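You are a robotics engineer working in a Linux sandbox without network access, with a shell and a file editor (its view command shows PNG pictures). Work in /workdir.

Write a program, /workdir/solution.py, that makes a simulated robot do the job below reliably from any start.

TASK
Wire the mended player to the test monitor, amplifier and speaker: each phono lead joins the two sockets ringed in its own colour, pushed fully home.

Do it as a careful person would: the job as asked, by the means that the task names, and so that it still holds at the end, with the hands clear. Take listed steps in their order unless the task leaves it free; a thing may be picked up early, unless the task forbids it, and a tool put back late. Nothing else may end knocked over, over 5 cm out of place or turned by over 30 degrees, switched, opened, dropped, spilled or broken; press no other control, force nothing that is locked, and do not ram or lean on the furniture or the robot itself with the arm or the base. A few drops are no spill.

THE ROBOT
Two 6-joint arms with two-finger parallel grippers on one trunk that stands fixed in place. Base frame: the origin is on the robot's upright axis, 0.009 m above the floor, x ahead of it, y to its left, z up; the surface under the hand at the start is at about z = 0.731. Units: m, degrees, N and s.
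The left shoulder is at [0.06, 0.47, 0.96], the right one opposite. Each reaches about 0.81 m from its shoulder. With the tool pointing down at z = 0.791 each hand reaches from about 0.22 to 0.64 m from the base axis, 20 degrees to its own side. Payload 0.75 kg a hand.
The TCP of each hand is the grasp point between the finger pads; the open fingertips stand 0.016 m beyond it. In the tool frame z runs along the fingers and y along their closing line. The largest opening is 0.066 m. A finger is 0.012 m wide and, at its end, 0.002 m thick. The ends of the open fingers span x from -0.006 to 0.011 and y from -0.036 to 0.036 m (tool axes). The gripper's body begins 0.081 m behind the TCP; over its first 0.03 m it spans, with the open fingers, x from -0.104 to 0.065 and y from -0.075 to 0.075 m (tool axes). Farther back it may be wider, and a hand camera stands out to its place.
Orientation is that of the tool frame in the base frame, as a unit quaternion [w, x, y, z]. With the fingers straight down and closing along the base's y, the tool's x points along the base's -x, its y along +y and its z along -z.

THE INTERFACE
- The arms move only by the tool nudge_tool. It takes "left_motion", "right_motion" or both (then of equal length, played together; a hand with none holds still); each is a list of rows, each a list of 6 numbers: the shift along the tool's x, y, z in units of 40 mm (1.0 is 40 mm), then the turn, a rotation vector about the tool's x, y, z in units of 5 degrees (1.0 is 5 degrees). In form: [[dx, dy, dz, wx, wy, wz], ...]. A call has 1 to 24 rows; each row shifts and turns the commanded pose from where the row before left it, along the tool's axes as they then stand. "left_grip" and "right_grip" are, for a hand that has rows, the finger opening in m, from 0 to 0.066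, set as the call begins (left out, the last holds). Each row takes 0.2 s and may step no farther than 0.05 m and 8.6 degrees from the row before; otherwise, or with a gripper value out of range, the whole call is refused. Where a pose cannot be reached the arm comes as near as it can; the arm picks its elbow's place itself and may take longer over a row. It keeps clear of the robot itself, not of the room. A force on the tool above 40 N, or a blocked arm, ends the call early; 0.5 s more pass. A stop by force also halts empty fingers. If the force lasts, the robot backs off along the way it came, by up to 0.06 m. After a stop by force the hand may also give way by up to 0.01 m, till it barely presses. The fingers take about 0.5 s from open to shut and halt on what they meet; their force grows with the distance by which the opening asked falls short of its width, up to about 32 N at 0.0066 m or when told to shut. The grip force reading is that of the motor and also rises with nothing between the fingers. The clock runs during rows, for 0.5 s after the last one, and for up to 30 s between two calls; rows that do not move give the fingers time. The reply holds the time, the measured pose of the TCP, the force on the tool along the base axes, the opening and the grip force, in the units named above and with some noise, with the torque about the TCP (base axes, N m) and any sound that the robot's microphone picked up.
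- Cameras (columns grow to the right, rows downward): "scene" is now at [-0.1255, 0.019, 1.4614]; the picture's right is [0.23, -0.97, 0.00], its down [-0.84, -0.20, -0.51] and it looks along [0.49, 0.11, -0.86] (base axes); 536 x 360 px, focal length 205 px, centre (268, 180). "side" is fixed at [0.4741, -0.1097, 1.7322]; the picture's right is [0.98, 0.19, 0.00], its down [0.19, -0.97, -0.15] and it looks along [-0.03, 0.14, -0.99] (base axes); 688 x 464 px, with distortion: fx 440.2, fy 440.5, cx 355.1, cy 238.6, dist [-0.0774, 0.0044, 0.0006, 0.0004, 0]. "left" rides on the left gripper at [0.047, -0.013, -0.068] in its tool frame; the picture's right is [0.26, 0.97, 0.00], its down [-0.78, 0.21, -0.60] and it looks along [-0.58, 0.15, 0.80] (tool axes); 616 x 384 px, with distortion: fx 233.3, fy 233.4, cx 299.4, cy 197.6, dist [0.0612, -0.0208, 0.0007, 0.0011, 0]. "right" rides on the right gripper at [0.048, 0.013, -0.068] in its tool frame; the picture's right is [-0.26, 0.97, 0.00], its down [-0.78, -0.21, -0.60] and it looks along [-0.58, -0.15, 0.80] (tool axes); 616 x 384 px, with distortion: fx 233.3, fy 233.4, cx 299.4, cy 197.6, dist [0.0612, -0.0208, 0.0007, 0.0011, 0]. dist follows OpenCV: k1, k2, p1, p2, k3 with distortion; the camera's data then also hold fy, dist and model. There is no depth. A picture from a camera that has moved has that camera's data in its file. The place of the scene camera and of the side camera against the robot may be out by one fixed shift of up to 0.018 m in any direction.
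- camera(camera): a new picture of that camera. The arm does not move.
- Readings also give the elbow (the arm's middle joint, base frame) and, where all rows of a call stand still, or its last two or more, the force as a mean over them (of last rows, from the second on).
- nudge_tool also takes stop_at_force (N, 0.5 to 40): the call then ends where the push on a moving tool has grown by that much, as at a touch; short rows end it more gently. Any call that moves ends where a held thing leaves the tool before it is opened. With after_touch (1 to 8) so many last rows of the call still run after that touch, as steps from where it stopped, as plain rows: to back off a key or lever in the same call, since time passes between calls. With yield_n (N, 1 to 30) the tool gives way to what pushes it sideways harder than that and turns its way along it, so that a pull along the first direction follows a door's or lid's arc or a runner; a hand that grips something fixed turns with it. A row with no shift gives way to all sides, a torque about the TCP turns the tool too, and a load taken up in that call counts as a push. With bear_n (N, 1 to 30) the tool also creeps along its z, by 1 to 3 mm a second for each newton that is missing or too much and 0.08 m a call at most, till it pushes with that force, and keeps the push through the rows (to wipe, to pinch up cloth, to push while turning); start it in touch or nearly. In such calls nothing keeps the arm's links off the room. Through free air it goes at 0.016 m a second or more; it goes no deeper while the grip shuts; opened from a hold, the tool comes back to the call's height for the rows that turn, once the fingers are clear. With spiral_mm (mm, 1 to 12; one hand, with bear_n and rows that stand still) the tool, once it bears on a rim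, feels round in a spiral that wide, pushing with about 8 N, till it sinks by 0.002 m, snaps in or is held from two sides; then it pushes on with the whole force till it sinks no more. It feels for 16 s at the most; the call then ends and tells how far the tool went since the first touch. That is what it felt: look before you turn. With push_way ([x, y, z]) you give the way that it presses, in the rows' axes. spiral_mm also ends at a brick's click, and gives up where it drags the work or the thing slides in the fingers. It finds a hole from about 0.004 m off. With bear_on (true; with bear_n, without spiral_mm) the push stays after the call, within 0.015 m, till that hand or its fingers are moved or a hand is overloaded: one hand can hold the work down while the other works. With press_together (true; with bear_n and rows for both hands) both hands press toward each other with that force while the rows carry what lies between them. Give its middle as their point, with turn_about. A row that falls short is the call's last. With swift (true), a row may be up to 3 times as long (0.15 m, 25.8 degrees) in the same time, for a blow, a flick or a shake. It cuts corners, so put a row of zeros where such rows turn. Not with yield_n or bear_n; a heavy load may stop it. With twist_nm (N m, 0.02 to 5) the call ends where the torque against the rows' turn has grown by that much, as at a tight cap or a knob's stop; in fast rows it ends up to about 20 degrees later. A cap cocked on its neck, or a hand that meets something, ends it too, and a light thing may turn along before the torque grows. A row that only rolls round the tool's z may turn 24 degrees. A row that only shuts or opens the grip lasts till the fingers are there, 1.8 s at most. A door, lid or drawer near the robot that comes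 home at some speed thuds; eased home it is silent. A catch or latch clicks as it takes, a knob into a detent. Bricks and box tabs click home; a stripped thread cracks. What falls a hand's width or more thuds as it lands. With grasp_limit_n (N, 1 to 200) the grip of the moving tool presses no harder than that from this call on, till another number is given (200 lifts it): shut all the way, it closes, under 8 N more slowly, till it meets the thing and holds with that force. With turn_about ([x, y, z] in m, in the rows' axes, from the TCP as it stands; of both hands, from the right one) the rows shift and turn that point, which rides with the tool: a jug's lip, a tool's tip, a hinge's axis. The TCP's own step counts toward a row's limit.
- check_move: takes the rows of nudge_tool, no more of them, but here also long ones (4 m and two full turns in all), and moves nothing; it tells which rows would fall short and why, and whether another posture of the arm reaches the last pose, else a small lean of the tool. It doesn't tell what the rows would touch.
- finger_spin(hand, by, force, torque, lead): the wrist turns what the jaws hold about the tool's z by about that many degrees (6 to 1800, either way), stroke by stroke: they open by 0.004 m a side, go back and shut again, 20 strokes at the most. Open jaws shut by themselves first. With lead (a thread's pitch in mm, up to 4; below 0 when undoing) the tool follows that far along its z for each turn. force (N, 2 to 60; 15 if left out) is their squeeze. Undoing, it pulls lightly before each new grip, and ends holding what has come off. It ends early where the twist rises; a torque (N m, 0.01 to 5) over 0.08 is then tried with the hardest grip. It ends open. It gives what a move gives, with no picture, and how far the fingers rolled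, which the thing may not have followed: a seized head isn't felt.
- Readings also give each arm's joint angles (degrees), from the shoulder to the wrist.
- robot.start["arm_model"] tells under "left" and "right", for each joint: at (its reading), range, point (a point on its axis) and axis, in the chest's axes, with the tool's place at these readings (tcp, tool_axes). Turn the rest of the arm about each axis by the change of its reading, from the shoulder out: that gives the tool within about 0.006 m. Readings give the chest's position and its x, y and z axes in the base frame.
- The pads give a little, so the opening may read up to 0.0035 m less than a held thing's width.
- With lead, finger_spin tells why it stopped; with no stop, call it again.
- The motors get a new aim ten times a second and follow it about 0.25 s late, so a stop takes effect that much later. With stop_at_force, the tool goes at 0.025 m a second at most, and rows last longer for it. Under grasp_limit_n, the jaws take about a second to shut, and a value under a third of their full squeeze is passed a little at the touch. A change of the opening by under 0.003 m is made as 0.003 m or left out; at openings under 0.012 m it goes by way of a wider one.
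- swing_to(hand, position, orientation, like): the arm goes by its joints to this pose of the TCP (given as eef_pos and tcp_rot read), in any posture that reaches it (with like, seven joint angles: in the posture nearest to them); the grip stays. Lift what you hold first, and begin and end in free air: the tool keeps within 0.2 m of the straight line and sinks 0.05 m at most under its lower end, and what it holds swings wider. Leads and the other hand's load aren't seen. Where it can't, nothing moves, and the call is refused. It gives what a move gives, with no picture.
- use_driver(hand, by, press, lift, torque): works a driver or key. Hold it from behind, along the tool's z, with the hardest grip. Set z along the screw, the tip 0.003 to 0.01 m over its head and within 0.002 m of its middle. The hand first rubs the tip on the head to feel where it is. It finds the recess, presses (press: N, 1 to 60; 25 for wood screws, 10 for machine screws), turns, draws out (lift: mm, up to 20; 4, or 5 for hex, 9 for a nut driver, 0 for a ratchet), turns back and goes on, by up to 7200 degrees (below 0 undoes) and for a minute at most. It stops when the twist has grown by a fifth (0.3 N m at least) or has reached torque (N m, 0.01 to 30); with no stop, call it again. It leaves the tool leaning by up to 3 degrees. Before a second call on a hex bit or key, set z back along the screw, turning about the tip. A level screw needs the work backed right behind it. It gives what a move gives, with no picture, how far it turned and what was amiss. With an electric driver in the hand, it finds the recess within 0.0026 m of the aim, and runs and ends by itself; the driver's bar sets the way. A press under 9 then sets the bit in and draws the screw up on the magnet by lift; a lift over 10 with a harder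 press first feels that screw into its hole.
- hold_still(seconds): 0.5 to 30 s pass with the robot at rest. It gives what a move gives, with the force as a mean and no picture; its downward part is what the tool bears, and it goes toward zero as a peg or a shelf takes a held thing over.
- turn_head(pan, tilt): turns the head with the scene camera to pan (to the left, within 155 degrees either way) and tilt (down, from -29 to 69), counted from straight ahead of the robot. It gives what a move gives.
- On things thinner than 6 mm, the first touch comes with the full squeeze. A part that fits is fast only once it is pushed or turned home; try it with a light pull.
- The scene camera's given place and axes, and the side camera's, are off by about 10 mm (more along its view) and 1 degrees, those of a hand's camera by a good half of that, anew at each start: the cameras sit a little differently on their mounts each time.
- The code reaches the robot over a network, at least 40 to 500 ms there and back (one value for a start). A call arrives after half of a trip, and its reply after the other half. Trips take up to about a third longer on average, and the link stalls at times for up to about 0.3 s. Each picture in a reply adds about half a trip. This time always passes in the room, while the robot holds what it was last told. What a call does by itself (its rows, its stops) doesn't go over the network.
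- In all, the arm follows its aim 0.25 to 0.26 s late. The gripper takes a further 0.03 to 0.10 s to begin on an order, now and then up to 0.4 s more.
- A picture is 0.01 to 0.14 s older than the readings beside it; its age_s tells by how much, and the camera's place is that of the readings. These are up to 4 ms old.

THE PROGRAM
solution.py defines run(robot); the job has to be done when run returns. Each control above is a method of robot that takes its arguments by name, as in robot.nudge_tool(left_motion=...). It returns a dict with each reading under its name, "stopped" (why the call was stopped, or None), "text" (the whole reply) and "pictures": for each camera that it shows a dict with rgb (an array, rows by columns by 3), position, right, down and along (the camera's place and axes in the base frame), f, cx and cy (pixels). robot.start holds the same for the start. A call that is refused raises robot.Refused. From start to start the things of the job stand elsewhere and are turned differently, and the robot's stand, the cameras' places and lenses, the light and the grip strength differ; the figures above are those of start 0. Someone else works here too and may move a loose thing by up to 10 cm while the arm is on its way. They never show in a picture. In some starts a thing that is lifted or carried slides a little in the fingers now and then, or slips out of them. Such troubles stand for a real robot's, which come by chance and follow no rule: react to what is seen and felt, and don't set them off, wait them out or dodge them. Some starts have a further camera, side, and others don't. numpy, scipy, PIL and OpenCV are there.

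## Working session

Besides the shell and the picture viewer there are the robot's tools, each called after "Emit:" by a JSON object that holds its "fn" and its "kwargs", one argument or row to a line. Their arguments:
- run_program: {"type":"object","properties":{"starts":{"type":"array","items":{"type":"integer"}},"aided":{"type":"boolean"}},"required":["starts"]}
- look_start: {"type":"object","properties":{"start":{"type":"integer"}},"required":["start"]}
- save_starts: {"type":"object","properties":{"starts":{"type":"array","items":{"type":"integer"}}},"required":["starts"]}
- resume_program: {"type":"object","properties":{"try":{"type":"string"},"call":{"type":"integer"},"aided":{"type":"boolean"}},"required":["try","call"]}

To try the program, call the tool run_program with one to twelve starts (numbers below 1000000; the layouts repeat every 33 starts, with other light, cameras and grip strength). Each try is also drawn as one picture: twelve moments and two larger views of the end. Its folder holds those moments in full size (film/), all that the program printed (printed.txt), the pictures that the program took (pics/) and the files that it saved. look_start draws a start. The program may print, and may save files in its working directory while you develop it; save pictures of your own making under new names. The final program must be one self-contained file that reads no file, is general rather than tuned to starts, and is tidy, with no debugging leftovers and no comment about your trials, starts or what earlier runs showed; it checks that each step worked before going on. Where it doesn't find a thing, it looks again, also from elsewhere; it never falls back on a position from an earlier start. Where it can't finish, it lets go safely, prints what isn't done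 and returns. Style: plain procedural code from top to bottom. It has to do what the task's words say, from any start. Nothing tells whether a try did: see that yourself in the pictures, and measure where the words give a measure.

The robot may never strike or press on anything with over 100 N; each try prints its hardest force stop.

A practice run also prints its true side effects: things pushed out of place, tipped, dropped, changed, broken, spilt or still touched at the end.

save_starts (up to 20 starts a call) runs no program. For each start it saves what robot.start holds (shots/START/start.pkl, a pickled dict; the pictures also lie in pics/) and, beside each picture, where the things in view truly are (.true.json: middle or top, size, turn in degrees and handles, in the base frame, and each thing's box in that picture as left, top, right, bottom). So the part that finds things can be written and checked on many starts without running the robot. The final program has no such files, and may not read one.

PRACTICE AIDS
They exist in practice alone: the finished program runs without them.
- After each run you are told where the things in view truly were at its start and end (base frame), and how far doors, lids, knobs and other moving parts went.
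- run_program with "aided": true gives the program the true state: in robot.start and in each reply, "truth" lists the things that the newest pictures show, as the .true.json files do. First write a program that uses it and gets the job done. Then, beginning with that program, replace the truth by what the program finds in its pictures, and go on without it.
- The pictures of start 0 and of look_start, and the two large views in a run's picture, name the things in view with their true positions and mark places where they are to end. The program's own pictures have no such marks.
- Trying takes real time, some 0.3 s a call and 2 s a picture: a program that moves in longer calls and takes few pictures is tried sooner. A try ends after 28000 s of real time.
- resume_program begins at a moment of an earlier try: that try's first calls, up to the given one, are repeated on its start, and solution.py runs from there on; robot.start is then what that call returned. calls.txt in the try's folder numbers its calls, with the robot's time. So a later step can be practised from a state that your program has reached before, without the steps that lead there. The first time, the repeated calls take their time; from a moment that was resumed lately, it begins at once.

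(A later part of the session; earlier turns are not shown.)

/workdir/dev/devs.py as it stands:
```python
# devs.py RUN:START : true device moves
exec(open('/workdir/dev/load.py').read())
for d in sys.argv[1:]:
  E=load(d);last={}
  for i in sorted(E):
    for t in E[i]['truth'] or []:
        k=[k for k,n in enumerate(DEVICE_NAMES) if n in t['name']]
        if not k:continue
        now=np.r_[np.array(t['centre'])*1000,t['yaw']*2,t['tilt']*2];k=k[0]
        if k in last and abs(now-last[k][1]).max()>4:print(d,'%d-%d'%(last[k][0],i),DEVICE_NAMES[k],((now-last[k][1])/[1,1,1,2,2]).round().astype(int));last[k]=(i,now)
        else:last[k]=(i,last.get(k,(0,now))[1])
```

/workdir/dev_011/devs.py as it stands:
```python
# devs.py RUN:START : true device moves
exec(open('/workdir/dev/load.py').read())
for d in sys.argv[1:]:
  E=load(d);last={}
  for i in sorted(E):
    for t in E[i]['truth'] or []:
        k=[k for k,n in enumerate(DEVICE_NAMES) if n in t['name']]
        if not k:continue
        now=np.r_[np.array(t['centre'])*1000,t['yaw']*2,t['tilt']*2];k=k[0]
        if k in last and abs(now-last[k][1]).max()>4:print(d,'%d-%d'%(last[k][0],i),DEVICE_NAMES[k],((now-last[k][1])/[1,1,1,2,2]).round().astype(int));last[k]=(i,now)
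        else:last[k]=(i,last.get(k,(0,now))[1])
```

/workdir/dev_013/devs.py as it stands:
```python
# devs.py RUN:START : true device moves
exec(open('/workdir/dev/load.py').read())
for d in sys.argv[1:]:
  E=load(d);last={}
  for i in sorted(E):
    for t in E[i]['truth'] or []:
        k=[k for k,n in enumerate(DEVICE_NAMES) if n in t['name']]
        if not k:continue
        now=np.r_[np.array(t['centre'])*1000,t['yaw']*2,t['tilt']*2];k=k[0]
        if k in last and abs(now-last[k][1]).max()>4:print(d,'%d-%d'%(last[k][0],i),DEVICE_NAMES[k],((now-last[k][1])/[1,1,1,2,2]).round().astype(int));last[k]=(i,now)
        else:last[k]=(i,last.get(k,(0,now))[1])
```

```bash
cd /workdir && cat dev/p5_plan.py dev/p6_handling.py
```

```text
# ---------------------------------------------------------------- planning

# Leans of the fingers (degrees) with which a plug can be pushed in, and what each costs.
PUSH_LEANS = {35: 0.0, 43: 0.15, 27: 0.25}
# What it costs to lay a plug down elsewhere first.
DETOUR = 2.9
# The heights through which a trapped lead is drawn out; at the last it hangs free.
DRAW_RISES = np.arange(0.16, 0.57, 0.02)
# The picks and pushes that have failed, and the leads that were moved, have snagged or were drawn out.
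TRIED = {"picks": [], "pushes": [], "moves": [], "snags": [], "draws": []}


def heading_of(axis):
    return np.arctan2(axis[1], axis[0])


def grip_pose(plug, lean, turn, roll):
    """The tool's pose round a lying plug, with the lowest corner of the fingers just off the mat."""
    centre, heading = plug["centre"] - 0.0025 * plug["axis"], heading_of(plug["axis"]) + np.radians(turn)
    axes = tool_axes(heading, lean, roll)
    lowest = ((finger_points(AJAR)[:, :4] - FINGERTIP) @ axes[2]).min()
    down = tool_axes(heading, 0, roll)[:, 2]
    return centre + (BARREL_RADIUS - 0.001 + lowest) * down - axes @ FINGERTIP, axes


def push_options(socket):
    """The ways to stand at a socket with its plug pushed home."""
    place, yaw = socket_pose(socket)
    options = []
    for hand, lean, roll in itertools.product(HANDS, PUSH_LEANS, (0, -12, 12, -24, 24)):
        axes = tool_axes(yaw, lean, roll)
        for cost, joints in reaches(hand, place - 0.016 * direction(yaw) - axes @ FINGERTIP, axes, AJAR):
            cost += PUSH_LEANS[lean] + abs(roll) / 40 + 0.4 * TRIED["pushes"].count((socket, hand, lean))
            options.append(dict(socket=socket, hand=hand, lean=lean, roll=roll, joints=joints, cost=cost))
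    return options


def failed_grips(plug):
    return [grip for centre, grip in TRIED["picks"] if length(centre - plug["centre"]) < 0.02]


def pick_options(plug, grips):
    """The ways to take a lying plug. Fingers that come askew turn it into line as they shut."""
    options = []
    for hand, lean, turn, roll in grips:
        skew = abs((turn + 90) % 180 - 90)
        for cost, joints in reaches(hand, *grip_pose(plug, lean, turn, roll), AJAR):
            cost += (skew / 35) ** 2 + abs(roll) / 12 + failed_grips(plug).count((hand, turn))
            options.append(dict(plug=plug, hand=hand, lean=lean, turn=turn, roll=roll, joints=joints,
                                opening=AJAR + 0.014 * (skew / 55) ** 2, cost=cost))
    return options


def any_picks(plug, ends=(0, 180)):
    """All the ways to take a lying plug, facing its pin or its cord, the best first."""
    turns = np.add.outer(ends, [0, -20, 20, -40, 40, -55, 55]).ravel()
    return sorted(pick_options(plug, itertools.product(HANDS, (43, 30, 15, 0, -20), turns, (0, -10, 10))),
                  key=lambda pick: pick["cost"])


def direct_jobs(plug, pushes, turns=(0, -15, 15, -30, 30)):
    """The ways to take a plug straight to a socket, as (cost, pick, push)."""
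    pushes = [push for push in pushes if SOCKET_COLOUR[push["socket"]] == plug["colour"]]
    grips = dict.fromkeys((push["hand"], push["lean"], turn, 0) for push in pushes for turn in turns)
    return [(pick["cost"] + push["cost"] + swing(pick["joints"], push["joints"]), pick, push)
            for pick in pick_options(plug, grips) for push in pushes
            if (pick["hand"], pick["lean"]) == (push["hand"], push["lean"])]


def covering(plug, plugs, centre, axis):
    """How many other lying plugs this one and its cord would come to cover from a new place."""
    bends = [centre + 0.02 * axis, centre - 0.09 * axis, plug["centre"] - 0.12 * plug["axis"]]
    cord = np.linspace(bends[:2], bends[1:], 20).reshape(-1, 3)
    return sum(np.clip(2 - length((cord - other["centre"])[:, :2]).min() / 0.022, 0, 1)
               for other in plugs if other is not plug)


def pushes_for(plug, plugs, pushes):
    """The pushes that suit a plug, each made dearer by the trouble that it leaves to the lead's other end."""
    pushes = [push for push in pushes if SOCKET_COLOUR[push["socket"]] == plug["colour"]]
    others = [job for twin in plugs if twin is not plug for job in direct_jobs(twin, pushes)]
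    left = [min([DETOUR + 0.5] + [cost for cost, _, other in others if other["socket"] != push["socket"]]) for push in pushes]
    return [dict(push, cost=push["cost"] + trouble - min(left)) for push, trouble in zip(pushes, left)]


def free_spot(picks, plugs, pushes):
    """Where to lay a plug so that it can be taken straight to a socket, as (cost, pick, spot)."""
    plug = picks[0]["plug"]
    clutter = BENCH["clutter"][length(BENCH["clutter"] - plug["centre"]) > 0.025]
    spots = []
    for out, along in itertools.product(np.arange(0.09, 0.24, 0.02), np.arange(-0.42, 0.24, 0.02)):
        centre = on_bench(out, along) + BARREL_RADIUS * UP
        room = np.min(length(clutter - centre), initial=0.035)
        if centre[0] > 0.25 and all(length(centre - seat) < 0.32 for seat in seats(plug["colour"])):
            for heading in np.radians(np.arange(-90, 91, 30)):
                cost = (5 * (1 - room / 0.035) + 3 * length(centre - plug["centre"])
                        + 0.25 * abs(wrap(heading - heading_of(plug["axis"])))
                        + 2 * covering(plug, plugs, centre, direction(heading)))
                spots.append((cost, dict(colour=plug["colour"], centre=centre, axis=direction(heading))))
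    best = (np.inf, None, None)
    for cost, spot in sorted(spots, key=lambda entry: entry[0]):
        if cost + 0.6 + min(pick["cost"] for pick in picks) > best[0]:
            break
        onward = cheapest(direct_jobs(spot, pushes, turns=[0]))
        if onward and onward[0] < DETOUR:
            for pick in picks:
                for lay in pick_options(spot, [(pick["hand"], pick["lean"], 180 * (pick["turn"] > 90), 0)]):
                    total = cost + 1.5 * onward[0] + pick["cost"] + lay["cost"] + 2 * swing(pick["joints"], lay["joints"])
                    best = cheapest([best, (total, pick, lay)])
    return best


def open_pushes():
    return [push for socket in SOCKETS if socket not in BENCH["filled"] for push in push_options(socket)]


def over_entry(hand, entry, rise):
    """The tool's pose this far up from where a cord runs under a device, and a little way out from it."""
    back = BENCH["row"][2] + np.pi
    tcp = entry + 0.03 * direction(back) + rise * direction(back, np.radians(77))
    return tcp, tool_axes(heading_of(tcp - SHOULDER[hand]), 10 + 80 * rise)


def choose_draw(plugs):
    """The pick, by its longer free end, for a lead that runs under a device and is untouched or has snagged."""
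    options = []
    for plug in plugs:
        moves, draws, snags = (TRIED[kind].count(plug["colour"]) for kind in ("moves", "draws", "snags"))
        longest = max(other["run"] for other in plugs if other["colour"] == plug["colour"])
        if plug["entry"] is not None and (not moves or min(snags, 2) > draws):
            ends = DRAW_RISES[[0, -1]]
            hands = [hand for hand in HANDS
                     if all(reaches(hand, *over_entry(hand, plug["entry"], rise), AJAR) for rise in ends)]
            options += [(pick["cost"] - pick["lean"] / 100 + 30 * (longest - plug["run"]), pick)
                        for pick in any_picks(plug, ends=[0]) if pick["hand"] in hands and len(failed_grips(plug)) < 2]
    return cheapest(options)[1] if options else None


def choose_job(plugs):
    """The next pick and where it leads: a push, or a better place to lie. Plugs near the devices go first."""
    ranked, all_pushes = [], open_pushes()
    for plug in plugs:
        pushes = pushes_for(plug, plugs, all_pushes)
        covers = {push["socket"]: 2 * covering(plug, plugs, socket_pose(push["socket"])[0], direction(0)) for push in pushes}
        picks = any_picks(plug)
        if not picks or not pushes:
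            continue
        job = cheapest([(cost + covers[push["socket"]], pick, push) for cost, pick, push in direct_jobs(plug, pushes)
                        if cost < DETOUR + picks[0]["cost"] and not plug["awkward"]])
        urge = 8 * gap_to_devices(plug["centre"]) + 2 * plug["crowded"] + 1.5 * len(failed_grips(plug))
        ranked.append((urge + (covers[job[2]["socket"]] if job else 0.3), job, picks, pushes))
    for _, job, picks, pushes in sorted(ranked, key=lambda entry: entry[0]):
        if not job:
            varied = {(pick["hand"], pick["lean"], pick["turn"] > 90, pick["joints"][4] > 0): pick for pick in picks[::-1]}
            job = free_spot([pick for pick in varied.values() if pick["cost"] < picks[0]["cost"] + 1.5], plugs, pushes)
        if job[1]:
            return job[1:]
    return None, None


# ---------------------------------------------------- picking up and laying down

def way_out(hand, joints, opening):
    """The free way up from a low posture: straight up if there is room, else aslant."""
    tcp, axes = forward(hand, joints)
    ways = np.array([[x, 0, 0.045] for x in (0, -0.015, 0.015, -0.035, 0.035, 0.06)])
    return max(ways, key=lambda way: min(0.012, clearances(
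        hand, np.linspace(joints, moved(hand, joints, tcp + way, axes), 5)[1:], opening).min()))


def measure_lying(views, plug, within):
    """A lying plug as the newest of these close views shows it; the older ones add depth if it has lain still."""
    shots = [(view, camera_pose(view)) for view in views]
    near = [found for found in find_plugs(views[-1], [plug["colour"]])
            if length(found["centre"] - plug["centre"]) < within and found["axis"] @ plug["axis"] > 0.9]
    spread = [0.01, 0.01, 0.0005, 0.3, 0.02, 0.3]
    newest = max((fit_plug(shots[-1:], guess, spread, (0.004, 0.003, 0.002, 0.001)) for guess in [plug] + near),
                 key=lambda fit: fit["share"])
    together = fit_plug(shots, newest, [0.01, 0.01, 0.001, 0.3, 0.01, 0.5])
    DEBUG(" look", len(near), (together["centre"] - plug["centre"]) * 1000, (together["centre"][2] - BENCH["table"]) * 1000, (together["axis"] - plug["axis"]) * 57, newest["share"], together["share"], together["halo"])
    return together if together["share"] > newest["share"] - 0.15 else newest


def in_room(view, held):
    """A held plug's centre and axis in the base frame when this picture was taken."""
    tcp, axes = corrected(view["hand"], ARM[view["hand"]]["errors"], view["joints"], view["tcp"], view["axes"])
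    return tcp + axes @ held["centre"], axes @ held["axis"]


def measure_held(view, held):
    """The plug between the fingers, in the tool frame, allowing for its having slid or tilted."""
    frame, fits = plug_frame(held["axis"]), []
    for ahead, up, pitch in ((0, 0, 0), (0.005, 0, 0), (-0.005, 0, 0), (0, 0, 0.3), (0, 0, -0.3), (0, 0.003, 0), (0, -0.003, 0)):
        guess = dict(held, centre=held["centre"] + [ahead, 0, up] @ frame, axis=direction(0, pitch) @ frame)
        fits.append(fit_plug([(view, ARM[view["hand"]]["mount"])], guess, [0.001, 0.0005, 0.001, 0.01, 0.05, 0.4]))
        if fits[0]["share"] > 0.8:
            break
    f = max(fits, key=lambda fit: fit["share"] + 0.12 * (fit is fits[0])); DEBUG(" held", (f["centre"] - held["centre"]) * 1000, (f["axis"] - held["axis"]) * 57, f["share"], f["halo"], len(fits))
    return max(fits, key=lambda fit: fit["share"] + 0.12 * (fit is fits[0]))


def well_held(held, lean):
    """Whether a plug sits in the fingers squarely enough to be pushed in."""
    axes = tool_axes(0, lean)
    ahead, _, up = axes @ (held["centre"] - FINGERTIP)
    return -0.007 < ahead < 0.011 and -0.002 < up < 0.008 and (axes @ held["axis"])[0] > np.cos(np.radians(16))


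def let_go(robot, hand, opening=AJAR):
    drive(robot, hand, [], opening, pause=2)
    tcp, axes = tool_pose(hand)
    step_to(robot, hand, tcp + way_out(hand, true_joints(hand), opening), axes, stride=0.012)


def pick_up(robot, pick):
    """Take a lying plug by its barrel and lift it. Gives how it is held, or None."""
    hand, plug, grip, views = pick["hand"], pick["plug"], (pick["lean"], pick["turn"], pick["roll"]), []
    take_turn(robot, hand)
    out = way_out(hand, pick["joints"], pick["opening"])
    tcp, axes = grip_pose(plug, *grip)
    if not travel(robot, hand, moved(hand, pick["joints"], tcp + out, axes), pick["opening"]):
        return None
    for within, height, tolerance in ((0.025, 0.4, 0.003), (0.008, 0, 0.0015), (0, 0, 0.003)):
        views.append(take_picture(robot, hand))
        seen = measure_lying(views, plug, within)
        if seen["share"] > 0.4 and seen["axis"] @ plug["axis"] > 0.9:
            plug = seen
        elif height and not plug["awkward"] and not failed_grips(plug):
            return None
        tcp, axes = grip_pose(plug, *grip)
        settle(robot, hand, tcp + height * out, axes, tolerance)
    drive(robot, hand, [], 0.0, pause=2)
    DEBUG(" shut", ARM[hand]["opening"] * 1000, ARM[hand]["force"], (tool_pose(hand)[0] - tcp) * 1000)
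    if not EMPTY < ARM[hand]["opening"] < OVERFULL:
        let_go(robot, hand, pick["opening"])
        return None
    tcp, axes = tool_pose(hand)
    held = dict(plug, centre=(plug["centre"] - tcp) @ axes * [1, 0, 1],
                axis=tool_axes(0, pick["lean"])[0] * np.sign(np.cos(np.radians(pick["turn"]))))
    step_to(robot, hand, tcp + out, axes, stride=0.012)
    if ARM[hand]["opening"] < EMPTY:
        return None
    seen = measure_held(take_picture(robot, hand), held)
    return seen if seen["share"] > 0.55 else held


def go_over(robot, spot, wary=True):
    """Carry the held plug to just above a place where it is to lie."""
    hand, (tcp, axes) = spot["hand"], forward(spot["hand"], spot["joints"])
    above = moved(hand, spot["joints"], tcp + way_out(hand, spot["joints"], AJAR), axes)
    return travel(robot, hand, above, wary=wary)


def lay_down(robot, pick, spot, height):
    """Let the held plug go at this height over a spot or, if a cord holds it back, halfway back to where it lay."""
    hand, plug = pick["hand"], pick["plug"]
    if (ARM[hand]["snagged"] or not spot or not go_over(robot, spot)) and ARM[hand]["opening"] > SHUT:
        TRIED["snags"] += [plug["colour"]] * ARM[hand]["snagged"]
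        halfway = plug["centre"] + (tool_pose(hand)[0] - plug["centre"]) * [0.5, 0.5, 0]
        spots = pick_options(dict(plug, centre=halfway), [(hand, pick["lean"], pick["turn"], pick["roll"])])
        spot = min(spots, key=lambda option: swing(pick["joints"], option["joints"]), default=pick)
        go_over(robot, spot, wary=False)
    if ARM[hand]["opening"] > SHUT:
        tcp, axes = forward(hand, spot["joints"])
        settle(robot, hand, tcp + height * UP, axes, 0.003)
    else:
        TRIED["snags"].append(plug["colour"])
    let_go(robot, hand)


def draw_out(robot, hand, plug):
    """Draw a held lead upward till it is free. That takes the device's weight off it instead of dragging it."""
    arm, slack, strained = ARM[hand], 0, 0
    starts = reaches(hand, *over_entry(hand, plug["entry"], DRAW_RISES[0]), AJAR)
    path = [min(starts, key=lambda start: start[0] + swing(true_joints(hand), start[1]))[1]]
    if not travel(robot, hand, path[0], wary=bool(BENCH["filled"])):
        return
    for rise in DRAW_RISES[1:]:
        tcp, axes = over_entry(hand, plug["entry"], rise)
        if any(length(tcp - seat) > 0.36 for seat in seats(plug["colour"])):
            break
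        path.append(moved(hand, path[-1], tcp, axes))
        if not drive(robot, hand, np.linspace(*path[-2:], 5)[1:] - arm["errors"][:6], pause=2):
            break
        DEBUG(" draw", rise, lag(hand) * 1000, arm["force"])
        slack = slack + 1 if lag(hand)[2] < 0.0065 and rise > plug["run"] + 0.02 else 0
        # A hard pull means that the device is tilting, which mustn't go far.
        strained += lag(hand)[2] > 0.026
        if slack == 3 or strained == 5:
            break
    drive(robot, hand, np.linspace(arm["aim"], path[-5:][0] - arm["errors"][:6], 12)[1:])


# -------------------------------------------------------------- plugging in

# Where the pin's tip is held, from its socket: back, toward the arm's own side and up.
TO_SEE_RING = np.array([[0.019, 0.022, 0.06], [0.019, 0.045, 0.045], [0.019, -0.04, 0.055], [0.045, 0.01, 0.075]])
TO_SEE_PLUG = np.array([[0.014, 0.024, 0.002], [0.014, -0.032, 0.002], [0.04, 0.015, 0.002]])


def push_pose(push, place, held, short):
    """The tool's pose with the held plug in line with the socket, the barrel's centre this far from the ring."""
    way = direction(socket_pose(push["socket"])[1])
    axes = tool_axes(heading_of(way), push["lean"], push["roll"])
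    axes = from_rotvec(np.cross(axes @ held["axis"], way)) @ axes
    return place - short * way - axes @ held["centre"], axes


def posture_at(push, place, held, offset):
    """The posture with the pin's tip this far from its socket, or None if there is no room for it."""
    hand, (tcp, axes) = push["hand"], push_pose(push, place, held, PIN_TIP)
    way, left = axes @ held["axis"], axes[:, 1]
    joints = moved(hand, push["joints"], tcp + offset @ np.array([-way, SIDE[hand] * left, np.cross(way, left)]), axes)
    return joints if clearances(hand, joints, OVERFULL)[:len(GRIPPER)].min() > 0 else None


def views_round(robot, push, place, held, offsets):
    """Pictures, one at a time, with the held plug at these offsets from its socket."""
    hand = push["hand"]
    for offset in offsets:
        joints = posture_at(push, place, held, offset)
        if joints is not None and travel(robot, hand, joints):
            yield take_picture(robot, hand)
        if ARM[hand]["snagged"] or ARM[hand]["opening"] < EMPTY:
            break


def line_up(robot, push, held):
    """Bring the pin just in front of its socket. Gives the socket's place and the held plug, or None."""
    hand, socket = push["hand"], push["socket"]
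    for view in views_round(robot, push, socket_pose(socket)[0], held, TO_SEE_RING):
        follow_devices([view])
        expected, shots = socket_pose(socket)[0], [(view, in_room(view, held))]
        guesses = [expected] + [ring_position(ring) for ring in find_rings(view) if ring["colour"] == held["colour"]]
        place, support = max((fit_socket(shots, socket, guess) for guess in guesses if length(guess - expected) < 0.04),
                             key=lambda fit: min(fit[1], 25))
        DEBUG(" ring", (place - expected) * 1000, support, len(guesses))
        if support >= 18:
            break
    else:
        return None
    # The plug is measured against the plain front, since the ring behind it would pass for part of it.
    for view in views_round(robot, push, place, held, TO_SEE_PLUG):
        seen = measure_held(view, held)
        if seen["share"] > 0.55:
            break
    else:
        return None
    if not well_held(seen, push["lean"]) or posture_at(push, place, seen, [SEATED - PIN_TIP, 0, 0]) is None:
        DEBUG(" badly held", well_held(seen, push["lean"]))
        return None
    settle(robot, hand, *push_pose(push, place, seen, PIN_TIP + 0.012), 0.002)
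    shots += [(near, in_room(near, seen)) for near in (view, take_picture(robot, hand))]
    place, support = fit_socket(shots, socket, place)
    DEBUG(" ring", (place - expected) * 1000, support)
    settle(robot, hand, *push_pose(push, place, seen, PIN_TIP + 0.007), 0.001)
    return (place, seen) if ARM[hand]["opening"] > EMPTY else None


def push_home(robot, hand, home, way):
    """Push straight toward this place of the TCP, then ease off. Gives "home" (it snapped), "stuck" or "missed".

    The soft arm would sag under a plain push, so travel that fails to happen is turned into
    the joint deflections that give a force along the way alone."""
    arm, stride = ARM[hand], 0.002
    slopes = jacobian(hand, true_joints(hand))[:3]
    per_newton = way @ slopes / STIFFNESS
    give = way @ slopes @ per_newton
    snaps, load, asked, steps_left, tipped = arm["snaps"], 0.0, 0.0, 12, False
    depth = (tool_pose(hand)[0] - home) @ way
    for step in range(70):
        off = tool_pose(hand)[0] - home
        gained, depth = off @ way - depth, off @ way
        ahead, *sways = (joint_step(hand, true_joints(hand), line, np.zeros(3)) for line in plug_frame(way))
        short = max(asked - gained, -load * give) if step > 1 else 0
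        load += short / give
        firm = load > 27 or length(arm["force"]) > 33
        steps_left -= 4 * (arm["snaps"] > snaps) + firm
        # A pin that bears on the front beside the hole tips over and lets the hand lurch.
        tipped = gained > 0.008 or abs(off[2]) > 0.0045
        KEEP('push', hand=hand, depth=depth + 0.011, aside=off - depth * way, way=way, est=load, snapped=arm["snaps"] > snaps)
        if tipped or steps_left <= 0 or depth > 0.025:
            break
        asked = 0 if firm else stride
        steer = 0.4 * (plug_frame(way)[1:] @ off * [load < 4, 1]) @ sways
        aim = arm["aim"] + (asked - short) * ahead + short / give * per_newton - steer
        if step == 0:
            arm["preload"] = STICTION * np.clip(2 * ahead, -1, 1)
        if load > 4:
            sway = sways[step % 2] * (0.0007 + 0.00004 * load)
            done = drive(robot, hand, aim + np.outer([1, 1, -1, -1, 0], sway), pause=1)
        else:
            done = drive(robot, hand, [aim], pause=1, lead=0)
        if not done:
            break
    DEBUG(" pushed", step, depth * 1000, load, arm["force"], "home" if arm["snaps"] > snaps else "missed" if tipped else "stuck")
    ease_off(robot, hand)
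    return "home" if arm["snaps"] > snaps else "missed" if tipped else "stuck"


def look_at_socket(view, socket):
    """What a picture shows in a socket: "empty", "home", "stuck" (a plug that stands proud) or None if unclear.

    Also gives how far a plug stands proud, and notes where the device now is."""
    follow_devices([view])
    (expected, yaw), camera, colour = socket_pose(socket), camera_pose(view), SOCKET_COLOUR[socket]
    way = direction(yaw)
    if any(ring["colour"] == colour and length(ring_position(ring) - expected) < 0.025 for ring in find_rings(view)):
        return "empty", 0

    def standing(place, spread):
        guesses = [dict(colour=colour, centre=place - (SEATED + run) * way, axis=way, halo=0)
                   for run in (0, 0.005, 0.01, -0.005)]
        return max((fit_plug([(view, camera)], guess, spread) for guess in guesses), key=lambda fit: fit["share"])

    for aside in (0, 0.007, -0.007, 0.014, -0.014):
        plug = standing(expected + aside * plug_frame(way)[1], [0.005, 0.005, 0.0005, 0.03, 0.02, 0.4])
        if plug["share"] > 0.45:
            break
    else:
        DEBUG(" socket", socket, "no plug", SEAT(socket))
        return None, 0
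    place, support = max((fit_socket([(view, (plug["centre"], plug["axis"]))], socket, guess)
                          for guess in (expected, plug["centre"] + SEATED * way)), key=lambda fit: fit[1])
    plug = standing(place, [0.005, 0.0003, 0.00005, 0.01, 0.005, 0.4])
    proud = (place - plug["centre"]) @ way - SEATED
    DEBUG(" socket", socket, (place - expected) * 1000, support, "proud", proud * 1000, plug["share"], SEAT(socket))
    if support < 15 or plug["share"] < 0.4:
        return None, 0
    BENCH["devices"][SOCKET_DEVICE[socket], :2] += (place - expected)[:2]
    return "stuck" if proud > 0.0025 else "home", proud


def press_in(robot, socket, proud):
    """Take a plug that stands proud of its socket by the barrel, squarely, and push. Gives "home" or "stuck"."""
    push = min(push_options(socket), key=lambda option: option["cost"], default=None)
    if not push:
        return "stuck"
    hand, leaned = push["hand"], tool_axes(0, push["lean"])
    TRIED["pushes"].append((socket, hand, push["lean"]))
    held = dict(centre=FINGERTIP + [0.003, 0, 0.004] @ leaned, axis=leaned[0])
    tcp, axes = push_pose(push, socket_pose(socket)[0], held, SEATED + proud)
    take_turn(robot, hand)
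    if not travel(robot, hand, moved(hand, push["joints"], tcp + 0.035 * UP, axes), AJAR):
        return "stuck"
    look_at_socket(take_picture(robot, hand), socket)
    place, yaw = socket_pose(socket)
    settle(robot, hand, *push_pose(push, place, held, SEATED + proud), 0.001)
    drive(robot, hand, [], 0.0, pause=2)
    DEBUG(" regrip", ARM[hand]["opening"] * 1000); take_picture(robot, hand)
    outcome = "missed"
    if EMPTY < ARM[hand]["opening"] < OVERFULL:
        outcome = push_home(robot, hand, tool_pose(hand)[0] + proud * direction(yaw), direction(yaw))
    let_go(robot, hand)
    # A plug that takes the full push without a snap and shows no gap was home already.
    seen, proud = look_at_socket(take_picture(robot, hand), socket)
    return "home" if outcome == "home" or outcome == "stuck" and seen and proud < 0.001 else "stuck"


def plug_in(robot, push, held):
    """Push the held plug into its socket and let go. False if it didn't enter and is still held, or was lost."""
    hand, socket = push["hand"], push["socket"]
    way = direction(socket_pose(socket)[1])
    lined_up = line_up(robot, push, held)
    if not lined_up:
        return False
    home, axes = push_pose(push, *lined_up, SEATED)
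    outcome = push_home(robot, hand, home, way)
    if outcome == "missed":
        # Backing off with a plug that is in after all would drag the device along.
        seen = measure_held(take_picture(robot, hand), lined_up[1])
        if seen["share"] < 0.4 or not well_held(seen, push["lean"]):
            step_to(robot, hand, tool_pose(hand)[0] - 0.02 * way, axes)
            DEBUG(" missed"); take_picture(robot, hand)
            return False
        outcome = "stuck"
    # A device that was pushed back lies as far beyond its old place as the hand went.
    slid = max((tool_pose(hand)[0] - home) @ way - 0.003, 0)
    BENCH["devices"][SOCKET_DEVICE[socket], :2] += (lined_up[0] - socket_pose(socket)[0] + slid * way)[:2]
    let_go(robot, hand)
    BENCH["filled"][socket] = outcome
    if look_at_socket(take_picture(robot, hand), socket)[0] == "empty":
        del BENCH["filled"][socket]
    return True
```

```bash
cd /workdir && cat dev/p7_task.py dev/debug.py; cat dev/brief.sh
```

```text
# ------------------------------------------------------------------ the job

# Where a hand looks for the sockets, round by round: its x, its y to its own side, heading and lean.
FIRST_LOOKS = (((0.3, 0.16, -60, 10), (0.3, 0.13, 0, 38), (0.3, 0.3, 0, 36)),
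               ((0.34, 0.4, -10, 40), (0.34, 0.22, 20, 40), (0.34, 0.16, -25, 45)),
               ((0.28, 0.16, -40, 25), (0.28, 0.24, 0, 20), (0.32, 0.36, 25, 30)))
# Where it looks for plugs: how far from the robot to the devices (0 to 1), its y, heading and lean.
MAT_LOOKS = (((0.5, 0.1, -90, 0), (0.5, 0.24, -90, 0)),
             ((0.5, 0.05, 0, -10), (0.5, 0.2, 0, -10), (0.5, 0.38, -90, 0)),
             ((0, 0.04, -90, 0), (0, 0.18, -90, 0), (0, 0.32, -90, 0),
              (0.8, 0.42, 0, 10), (0.8, 0.26, 0, 10), (0.8, 0.1, 0, 10)))


def look_from(robot, hand, poses):
    """A picture from one of these poses, as a list that is empty if none can be reached."""
    return [take_picture(robot, hand)] if go_to(robot, hand, poses) else []


def look_at_mat(robot, hand, looks):
    """Pictures from these places over the mat, each from as low as the hand can be there."""
    views = []
    for share, y, heading, lean in looks:
        x, axes = 0.28 + share * (BENCH["row"][0] - 0.36), tool_axes(np.radians(heading * SIDE[hand]), lean)
        views += look_from(robot, hand, [([x, y * SIDE[hand], z], axes) for z in (0.89, 0.92, 0.95)])
    return views


def look_toward(robot, hand, socket, turn, lean, back, up):
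    """A picture of a socket from a little way off, as a list like that of look_from."""
    place, yaw = socket_pose(socket)
    heading = yaw + np.radians(turn * SIDE[hand])
    stands = [place - (back + more) * direction(heading) + (up + more) * UP for more in (0, 0.02, 0.04)]
    return look_from(robot, hand, [(stand, tool_axes(heading, lean)) for stand in stands])


def get_ready(robot):
    for hand in HANDS:
        restart_command(hand, robot.start)
        arm, picture = ARM[hand], robot.start["pictures"][hand]
        mount = (picture["position"] - arm["tcp"]) @ arm["axes"], arm["axes"].T @ picture_axes(picture)
        arm.update(given_mount=mount, mount=mount, errors=np.zeros(12), pin=FINGERTIP, snaps=0, snagged=False)
    # Till they have been seen, the arms keep clear of a row of devices that stands as near as it can.
    BENCH.update({"devices": np.c_[np.full(4, 0.42), DEVICE_PLACE, np.zeros(4)], "row": np.array([0.42, 0, 0]),
                  "height": 0.78, "table": 0.74, "filled": {}, "at work": None})


def survey(robot):
    """Find the sockets, and calibrate the cameras and the arms on them. False if the devices aren't found."""
    views = {hand: [] for hand in HANDS}

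    def rings():
        return [ring for hand in HANDS for view in views[hand] for ring in find_rings(view)]

    for looks in FIRST_LOOKS:
        for hand in sorted(HANDS, key=lambda hand: abs(ARM[hand]["tcp"][1])):
            for x, y, heading, lean in looks:
                axes = tool_axes(np.radians(heading * SIDE[hand]), lean)
                views[hand] += look_from(robot, hand, [([x, y * SIDE[hand], 0.94], axes)])
            fit_mount(hand, views[hand])
        if guess_bench(rings()):
            break
    else:
        return False
    calibrate(rings(), 0.08)
    calibrate(rings(), 0.04)
    for swivel in (0, 20, -20):
        for hand, sockets in (("left", (0, 1, 2)), ("right", (7, 6, 5))):
            take_turn(robot, hand)
            stands = ((0, 45, 0.1, 0.07), (0, 35, 0.08, 0.07), (-45, 30, 0.13, 0.09))
            for socket, (turn, *stand) in zip(sockets, stands):
                views[hand] += look_toward(robot, hand, socket, turn + swivel, *stand)
            views[hand] += look_at_mat(robot, hand, MAT_LOOKS[0])
            fit_mount(hand, views[hand])
        found = {SOCKET_DEVICE[socket] for _, socket in calibrate(rings(), 0.04)}
        for h in HANDS: DEBUG(h, len(views[h]), ARM[h]['errors'] * np.repeat([57.3, 57.3, 1000, 57.3], 3), (ARM[h]['mount'][0] - ARM[h]['given_mount'][0]) * 1000)
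        if len(found) == len(DEVICE_NAMES):
            return True
    return False


def distinct(sightings, wanted):
    """The first of these sightings that are of different plugs, up to the wanted number of each colour."""
    plugs = []
    for plug in sightings:
        gaps = [length(plug["centre"] - other["centre"]) for other in plugs if other["colour"] == plug["colour"]]
        if len(gaps) < wanted[plug["colour"]] and min(gaps, default=1) > 0.014:
            plugs.append(plug)
    return plugs


def scan(robot, views):
    """Add to these views from one place after another till every loose plug has been seen."""
    wanted = collections.Counter(SOCKET_COLOUR[socket] for socket in SOCKETS if socket not in BENCH["filled"])
    first, second = sorted(HANDS, key=lambda hand: hand != BENCH["at work"])
    sightings = [plug for view in views for plug in find_plugs(view, wanted)]
    for stage, hand in enumerate((first, second, second, first, first, second)):
        take_turn(robot, hand)
        fresh = look_at_mat(robot, hand, MAT_LOOKS[stage // 2])
        views += fresh
        follow_devices(views)
        sightings += [plug for view in fresh for plug in find_plugs(view, wanted)]
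        sightings.sort(key=lambda plug: plug["doubt"])
        # Where a pick has failed, the plug may not lie flat as one picture makes it seem.
        plugs = distinct([plug for plug in sightings if not failed_grips(plug)], wanted)
        if stage in (3, 5):
            for colour in (wanted - collections.Counter(plug["colour"] for plug in plugs)).elements():
                plugs += search_space(views, colour, plugs)
        if len(plugs) == wanted.total() and (stage or BENCH["filled"]):
            break
    plugs, top, grid = distinct(plugs + sightings, wanted), top_view(views), mat_grid(0.003)
    cords = np.max([thin_image(top, colour, 9) for colour in COLOURS], 0) > 0.08
    BENCH["clutter"] = grid[cords & (gap_to_devices(grid) > 0.01)][::2]
    for plug in plugs:
        plug["entry"], plug["run"] = cord_entry(top, plug)
    DEBUG("scan", len(plugs), "of", wanted.total(), " ".join("%s(%.0f,%.0f,%.0f%s%s%s)" % (p["colour"][0], *p["centre"][:2] * 1000, heading_of(p["axis"]) * 57.3, " c%.1f" % p["crowded"] if p["crowded"] > 0.05 else "", " u%.2f" % p["run"] if p["run"] < 0.4 else "", " A" * p["awkward"]) for p in plugs))
    return plugs


def put_back(robot, plugs, pick):
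    """Lay down a plug that may have tipped in the fingers, with room for its length under them."""
    hand = pick["hand"]
    if ARM[hand]["opening"] > SHUT:
        lay_down(robot, pick, free_spot([dict(pick, joints=true_joints(hand))], plugs, open_pushes())[2], 0.02)


def do_job(robot, plugs, pick, target):
    """Take a plug to its socket or to a better place to lie; with no target, draw its lead free."""
    hand, plug = pick["hand"], pick["plug"]
    DEBUG("=====", *describe(pick), "->", *(describe(target) if target else ["DRAW"]))
    held = pick_up(robot, pick)
    if not held:
        TRIED["picks"].append((plug["centre"], (hand, pick["turn"])))
        DEBUG("FAILED pick")
        return
    TRIED["picks"] = [entry for entry in TRIED["picks"] if length(entry[0] - plug["centre"]) > 0.02]
    TRIED["moves"].append(plug["colour"])
    ARM[hand]["pin"] = held["centre"] + PIN_TIP * held["axis"]
    if not target:
        TRIED["draws"].append(plug["colour"])
        draw_out(robot, hand, plug)
        put_back(robot, plugs, pick)
    elif "socket" not in target:
        lay_down(robot, pick, target, 0.002 + 0.025 * abs(plug["axis"][2]))
    elif not plug_in(robot, target, held):
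        TRIED["pushes"].append((target["socket"], hand, target["lean"]))
        DEBUG("FAILED push")
        put_back(robot, plugs, pick)
    ARM[hand]["pin"] = FINGERTIP
    if target and BENCH["filled"].get(target.get("socket")) == "stuck":
        check_socket(robot, target["socket"])


def check_socket(robot, socket):
    """Look at a socket aslant, note what is in it, and press in a plug that stands proud. Gives the views."""
    hand, views, seen = "left" if socket_pose(socket)[0][1] > 0 else "right", [], None
    take_turn(robot, hand)
    for turn in (-50, 45, 0, -25, 20):
        for view in look_toward(robot, hand, socket, turn, 25, 0.075, 0.045):
            seen, proud = look_at_socket(view, socket)
            views.append(view)
        DEBUG(" check", socket, turn, seen)
        if seen:
            break
    if seen == "empty":
        BENCH["filled"].pop(socket, None)
    elif seen and (proud > 0.005 or BENCH["filled"].get(socket) != "home"):
        BENCH["filled"].pop(socket, None)
        BENCH["filled"][socket] = press_in(robot, socket, proud)
    return views


def unfinished():
    return [socket for socket in SOCKETS if BENCH["filled"].get(socket) != "home"]


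def wire_up(robot):
    """Do one job after another, looking afresh before each, till a check finds every plug home."""
    checks, views = 0, []
    for _ in range(36):
        plugs = scan(robot, views) if len(BENCH["filled"]) < len(SOCKETS) else []
        draw, views = choose_draw(plugs), []
        pick, target = (draw, None) if draw else choose_job(plugs)
        if pick:
            do_job(robot, plugs, pick, target)
            continue
        for socket in SOCKETS if BENCH["at work"] == "left" else SOCKETS[::-1]:
            views += check_socket(robot, socket)
        checks += 1
        if checks == 3 or not unfinished():
            break


def run(robot):
    get_ready(robot)
    if survey(robot):
        wire_up(robot)
    else:
        print("The sockets of the four devices could not be found.")
    if BENCH["at work"]:
        park(robot, BENCH["at work"])
    for socket in unfinished():
        print(f"Not done: no plug is home in the {DEVICE_NAMES[SOCKET_DEVICE[socket]]}'s "
              f"{SOCKET_COLOUR[socket]} socket.")
    DEBUG("RESULT", BENCH["filled"])


# ---- dev-only logging
import time as _tm, pickle as _pk, traceback as _tb
np.set_printoptions(precision=1, suppress=True, linewidth=200)
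LOG = []; TRUTH = {}; NCALL = [0]
def DEBUG(*a): print('[%d]' % NCALL[0], *[round(float(x), 3) if isinstance(x, (float, np.floating)) else x for x in a])
def KEEP(kind, **k):
    import copy
    LOG.append(dict(kind=kind, call=NCALL[0], arm=copy.deepcopy(ARM), bench=copy.deepcopy({a: b for a, b in BENCH.items() if a not in ('clutter',)}), truth=TRUTH.get('all'), **k))
_V = [0]
def VARIANT():
    _V[0] += 1; return 27
def SEAT(socket):
    T = TRUTH.get('all') or []
    d = [t for t in T if DEVICE_NAMES[SOCKET_DEVICE[socket]] in t['name']]
    if not d: return ''
    F = plug_frame(direction(np.radians(d[0]['yaw'] + 90)))
    P = [((np.array(t['centre']) - d[0]['centre']) @ F.T - [-[.1014, .105, .105, .1045][SOCKET_DEVICE[socket]], SOCKET_OFFSET[socket], 0.036 - d[0]['size'][2] / 2], t['tilt']) for t in T if t['name'] == SOCKET_COLOUR[socket] + ' phono plug']
    if not P: return ''
    p = min(P, key=lambda p: length(p[0]))
    return 'TRUE %s tilt %d' % (p[0] * 1000, p[1])
class _R:
    def __init__(s, r): s._r = r; s.start = r.start; s.Refused = r.Refused
    def __getattr__(s, n):
        f = getattr(s._r, n)
        def g(**k):
            r = f(**k); NCALL[0] += 1
            if NCALL[0] > 1700: raise RuntimeError('too long')
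            if n == 'camera':
                TRUTH['all'] = r.get('truth'); TRUTH['raw'] = r['pictures'][k['camera']]['rgb']
            else:
                extra = [l for l in r['text'].split('\n') if l and not l.startswith(('left_', 'right_', 'chest', 'head', 't:', 'left joints allow', 'right joints allow', 'stops so far'))]
                if r.get('stopped') or extra: DEBUG('  !!', r.get('stopped'), extra)
            return r
        return g
_tp = take_picture
def take_picture(robot, hand):
    v = _tp(robot, hand); v['id'] = NCALL[0]
    KEEP('view', view={k: x for k, x in v.items() if k != 'rgb'}, scale=float(v['rgb'].mean() / TRUTH['raw'].mean()))
    return v
_run = run
def run(robot):
    try: _run(_R(robot))
    except Exception: print(_tb.format_exc())
    DEBUG('cpu', _tm.process_time()); KEEP('end'); _pk.dump(LOG, open('log.pkl', 'wb')); print(' ' * 3000)
def describe(o): return "%s %s/%s/%s c%.1f q%s" % (o["hand"], o["lean"], o.get("turn"), o["roll"], o["cost"], np.degrees(o["joints"]).round().astype(int)), o.get("socket") if "socket" in o else (o["plug"]["colour"], (o["plug"]["centre"][:2] * 1000).round().tolist(), round(heading_of(o["plug"]["axis"]) * 57.3))
#!/bin/sh
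# brief.sh RUN:START
grep -E "=====|FAILED|pushed|RESULT|Trace|Error|route|off posture|neck|badly|!! [^N]|out of reach|cpu|thud|snag|device" /workdir/runs/$(echo $1 | sed 's/:/_start/')/printed.txt | sed -E 's/ q\[[^]]*\]//g; s/ +/ /g; s/\.0([],])/\1/g' | tr -d "'" | cut -c1-${2:-130}
```

```bash
cd /workdir && sh dev/brief.sh 014:20 150; python3 dev/devs.py 014:20; for s in 11 12 14 15 16 18 21 22 23 24; do grep -a " cpu " runs/014_start$s/printed.txt; done
```

```text
[46] ===== left 30/40/10 c2.1 (yellow, [484, 33], -87) -> left 30/0/0 c0.0 (yellow, [342, 279], 0)
[55] FAILED pick
[81] ===== right 35/0/0 c0.0 (red, [412, -46], 102) -> right 35/None/0 c1.7 5
[140] pushed 23 0.864 15.29 [-14.7 -2.8 -2.5] home
[171] ===== left 0/0/0 c0.0 (white, [428, 133], -90) -> left 0/0/0 c0.0 (white, [320, 77], 30)
[224] ===== left 27/15/0 c0.2 (yellow, [441, 30], -83) -> left 27/None/0 c0.9 1
[281] pushed 27 2.508 17.131 [-16.3 -4.7 -1.2] home
[312] ===== right 35/0/0 c0.0 (blue, [351, -112], 113) -> right 35/None/0 c0.8 6
[373] pushed 20 2.999 15.96 [-11.8 2.3 -2.3] home
[404] ===== left 15/0/0 c0.0 (white, [320, 76], -47) -> left 15/0/0 c0.0 (white, [327, -3], 0)
[451] ===== right 43/0/0 c0.0 (blue, [301, -139], 122) -> right 43/None/0 c0.9 7
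[515] pushed 20 3.052 17.861 [-10.6 4.1 -4.4] home
[545] ===== right 27/-30/0 c0.7 (red, [453, -44], 89) -> right 27/None/24 c2.0 3
[602] pushed 28 2.778 10.621 [-9.3 4.6 2.4] home
[633] ===== right 35/15/0 c0.6 (white, [325, -1], -31) -> right 35/None/0 c0.6 4
[687] pushed 27 0.992 14.961 [-20.5 -5.8 1.2] home
[718] ===== left 35/-15/0 c0.4 (white, [379, 140], 75) -> left 35/None/0 c0.6 2
[794] !! stopped in row 3 (left hand): the arm was blocked; the commanded pose is now the measured one [stopped in row 3 (left hand): the arm was bloc
[795] pushed 41 1.199 21.812 [ 0.5 -1.5 -0.7] stuck
[839] pushed 28 3.078 17.906 [-17.5 -5. -6.7] home
[870] ===== left 30/140/-10 c4.7 (yellow, [497, 29], -118) -> left 30/180/0 c0.0 (yellow, [371, 182], -90)
[881] route left [np.float64(0.5), np.float64(1.25), np.float64(1.15), np.float64(1.05), np.float64(1.14), np.float64(1.13), np.float64(1.14), np.floa
[885] snag [ 3.3 -0.9 1.2] [ 6.2 -22.2 -10.9]
[896] device 0.26 -38.0 -12.033 0.585 0.001
[896] ===== left -20/20/0 c2.6 (yellow, [425, 78], -165) -> left -20/0/0 c0.0 (yellow, [334, 138], -90)
[907] !! stopped in row 5 (left hand): the force on the tool passed its limit at 42 N (the readings are from after the stop); the commanded pose is no
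[910] !! stopped in row 5 (left hand): the force on the tool passed its limit at 44 N (the readings are from after the stop); the commanded pose is no
[913] !! stopped in row 6 (left hand): the force on the tool passed its limit at 41 N (the readings are from after the stop); the commanded pose is no
[917] !! stopped in row 3 (left hand): the force on the tool passed its limit at 40 N (the readings are from after the stop); the commanded pose is no
[920] !! stopped in row 4 (left hand): the force on the tool passed its limit at 40 N (the readings are from after the stop); the commanded pose is no
[923] !! stopped in row 5 (left hand): the force on the tool passed its limit at 40 N (the readings are from after the stop); the commanded pose is no
[927] FAILED pick
[932] device 0.26 6.0 3.008 0.713 0.499
[932] device 0.22 -12.0 0.0 0.362 0.202
[937] device 0.17 1.0 -9.025 0.755 0.337
[937] device 0.22 13.0 0.0 0.394 0.194
[953] ===== left 43/180/0 c1.2 (yellow, [427, 76], -166) -> left 43/180/0 c0.0 (yellow, [382, 283], -90)
[954] !! None ["left hand out of reach, approached as far as the arm can: row 12 (row 12: the arm cant take that pose from this posture; short by 0.00
[956] !! None [left hand out of reach, approached as far as the arm can: row 1 (row 1: joint 6 at its end (1 is at the shoulder); short by 0.006 m and
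[982] snag [ 3.3 -0.4 2. ] [ 2.9 -12.6 -1.8]
[999] device 0.26 -55.0 -20.055 0.415 0.001
[1020] ===== left 43/0/0 c0.2 (yellow, [460, 245], -25) -> left 43/0/0 c0.0 (yellow, [400, 305], 0)
[1034] snag [ 2.5 -1. 0.7] [ 8.4 -11.6 -11.5]
[1047] device 0.26 -18.0 4.011 0.384 0.033
[1047] ===== left 43/160/0 c1.3 (yellow, [394, 164], -150) -> left 43/180/0 c0.0 (yellow, [338, 319], -90)
[1048] !! None ["left hand out of reach, approached as far as the arm can: row 13 (row 13: the arm cant take that pose from this posture; short by 0.0
[1096] ===== left 43/-15/0 c0.2 (yellow, [352, 316], -55) -> left 43/None/0 c0.7 0
[1124] device aside 0 [20.7]
[1151] pushed 19 2.862 15.696 [-9.7 -4.9 1. ] home
[1208] RESULT {5: home, 1: home, 6: home, 7: home, 3: home, 4: home, 2: home, 0: home}
[1208] cpu 222.798
014:20 881-886 player [-54  14   5 -25   3]
014:20 881-886 monitor [ 0 10  0 -7  0]
014:20 886-894 player [ 20 -15  -5  13  -3]
014:20 915-930 player [ 5 -3  0  2  0]
014:20 977-983 player [-39  15   0 -20   0]
014:20 1029-1032 player [-3  0 14  3 11]
014:20 1032-1035 player [-22  12  -6   4  -5]
014:20 1035-1045 player [ 4 -5 -8 -3 -6]
[913] cpu 176.695
[1063] cpu 205.493
[774] cpu 82.054
[659] cpu 67.984
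[693] cpu 69.627
[994] cpu 117.997
[1077] cpu 152.633
[716] cpu 70.951
[925] cpu 137.246
[954] cpu 162.44
```

```bash
cd /workdir && grep -a " scan " runs/014_start20/printed.txt | cut -c1-220; cat dev/show.py | head -50; ls runs/014_start20 runs/014_start20/film; ls runs/014_start20/pics | wc -l
```

```text
[46] scan 8 of 8 b(351,-111,113) b(312,-131,117) y(440,31,-86) w(384,133,-90 c0.5) w(428,133,-90) r(412,-45,101) y(484,33,-87) r(454,-44,88 c0.1)
[81] scan 8 of 8 b(351,-112,113) b(312,-132,117) w(428,133,-89) r(412,-46,102) y(441,30,-82) r(454,-44,88 c0.2) w(384,133,-90 c0.7) y(490,28,-77 c0.2 A)
[171] scan 7 of 7 b(312,-132,117) w(428,133,-90) b(351,-112,113) y(441,30,-83) r(452,-44,94 c0.4) w(384,132,-90 c0.9) y(489,29,-76 c0.2 A)
[224] scan 7 of 7 b(351,-112,114) b(312,-132,117) r(453,-44,89 c0.2) w(320,75,-45) y(441,30,-83) w(382,129,-60 c1.0) y(489,28,-78 c0.2 A)
[312] scan 6 of 6 b(351,-112,113) b(312,-131,118) r(453,-44,89 c0.1) w(320,76,-47) w(383,125,-57 c1.0) y(489,28,-79 c0.4 A)
[404] scan 5 of 5 b(301,-139,121) w(320,76,-47) r(454,-44,89 c0.2) w(384,125,-57 c1.0) y(489,29,-78 c0.1 A)
[451] scan 5 of 5 b(301,-139,122) w(325,-1,-31) r(454,-44,88 c0.2) w(385,129,-23 c1.0) y(489,29,-83 c0.4 A)
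[545] scan 4 of 4 r(453,-44,89 c0.2) w(325,-2,-31) w(384,126,-23 c1.0) y(489,29,-82 c0.5 A)
[633] scan 3 of 3 w(325,-1,-31) w(384,126,-24 c1.0) y(489,29,-84 c1.0 A)
[718] scan 2 of 2 w(379,140,75 c0.6) y(491,29,-91 c1.0 A)
[870] scan 1 of 1 y(497,29,-118 c1.0 u0.04 A)
[896] scan 1 of 1 y(425,78,-165)
[953] scan 1 of 1 y(427,76,-166 A)
[1020] scan 1 of 1 y(460,245,-25 c1.0 A)
[1047] scan 1 of 1 y(394,164,-150 c1.0)
[1096] scan 1 of 1 y(352,316,-55)
# show.py RUN:START cols size|0 zoom ids...  -> tmp/a.png (upright crops round the grip; size 0 = whole picture); a-b gives a range
exec(open('/workdir/dev/load.py').read())
if os.path.exists('tmp/a.png'):os.remove('tmp/a.png')
E=load(sys.argv[1]);size=int(sys.argv[3]);zoom=float(sys.argv[4]);L=[]
for a in sys.argv[5:]:
    if ':' in a:E=load(a);continue
    lo,hi=map(int,(a.split('-')*2)[:2])
    for i in [i for i in E if lo<=i<=hi] or [min(E,key=lambda i:abs(i-lo))]:
        v=use(E[i])
        if size:L.append(crop(v,None,size,zoom))
        else:
            im=cv2.resize(v['raw'][::-1,::-1][100:],None,fx=zoom,fy=zoom,interpolation=cv2.INTER_AREA);cv2.putText(im,f"{i} {v['hand']}",(3,12),0,0.45,(255,255,0),1);L.append(im)
grid(L,int(sys.argv[2]),'tmp/a.png')
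runs/014_start20:
calls.txt
film
film.png
log.pkl
pics
printed.txt
solution.py

runs/014_start20/film:
00_0s.png
01_72s.png
02_140s.png
03_228s.png
04_370s.png
05_568s.png
06_794s.png
07_1033s.png
08_1275s.png
09_1571s.png
10_1938s.png
11_2353s.png
560
```

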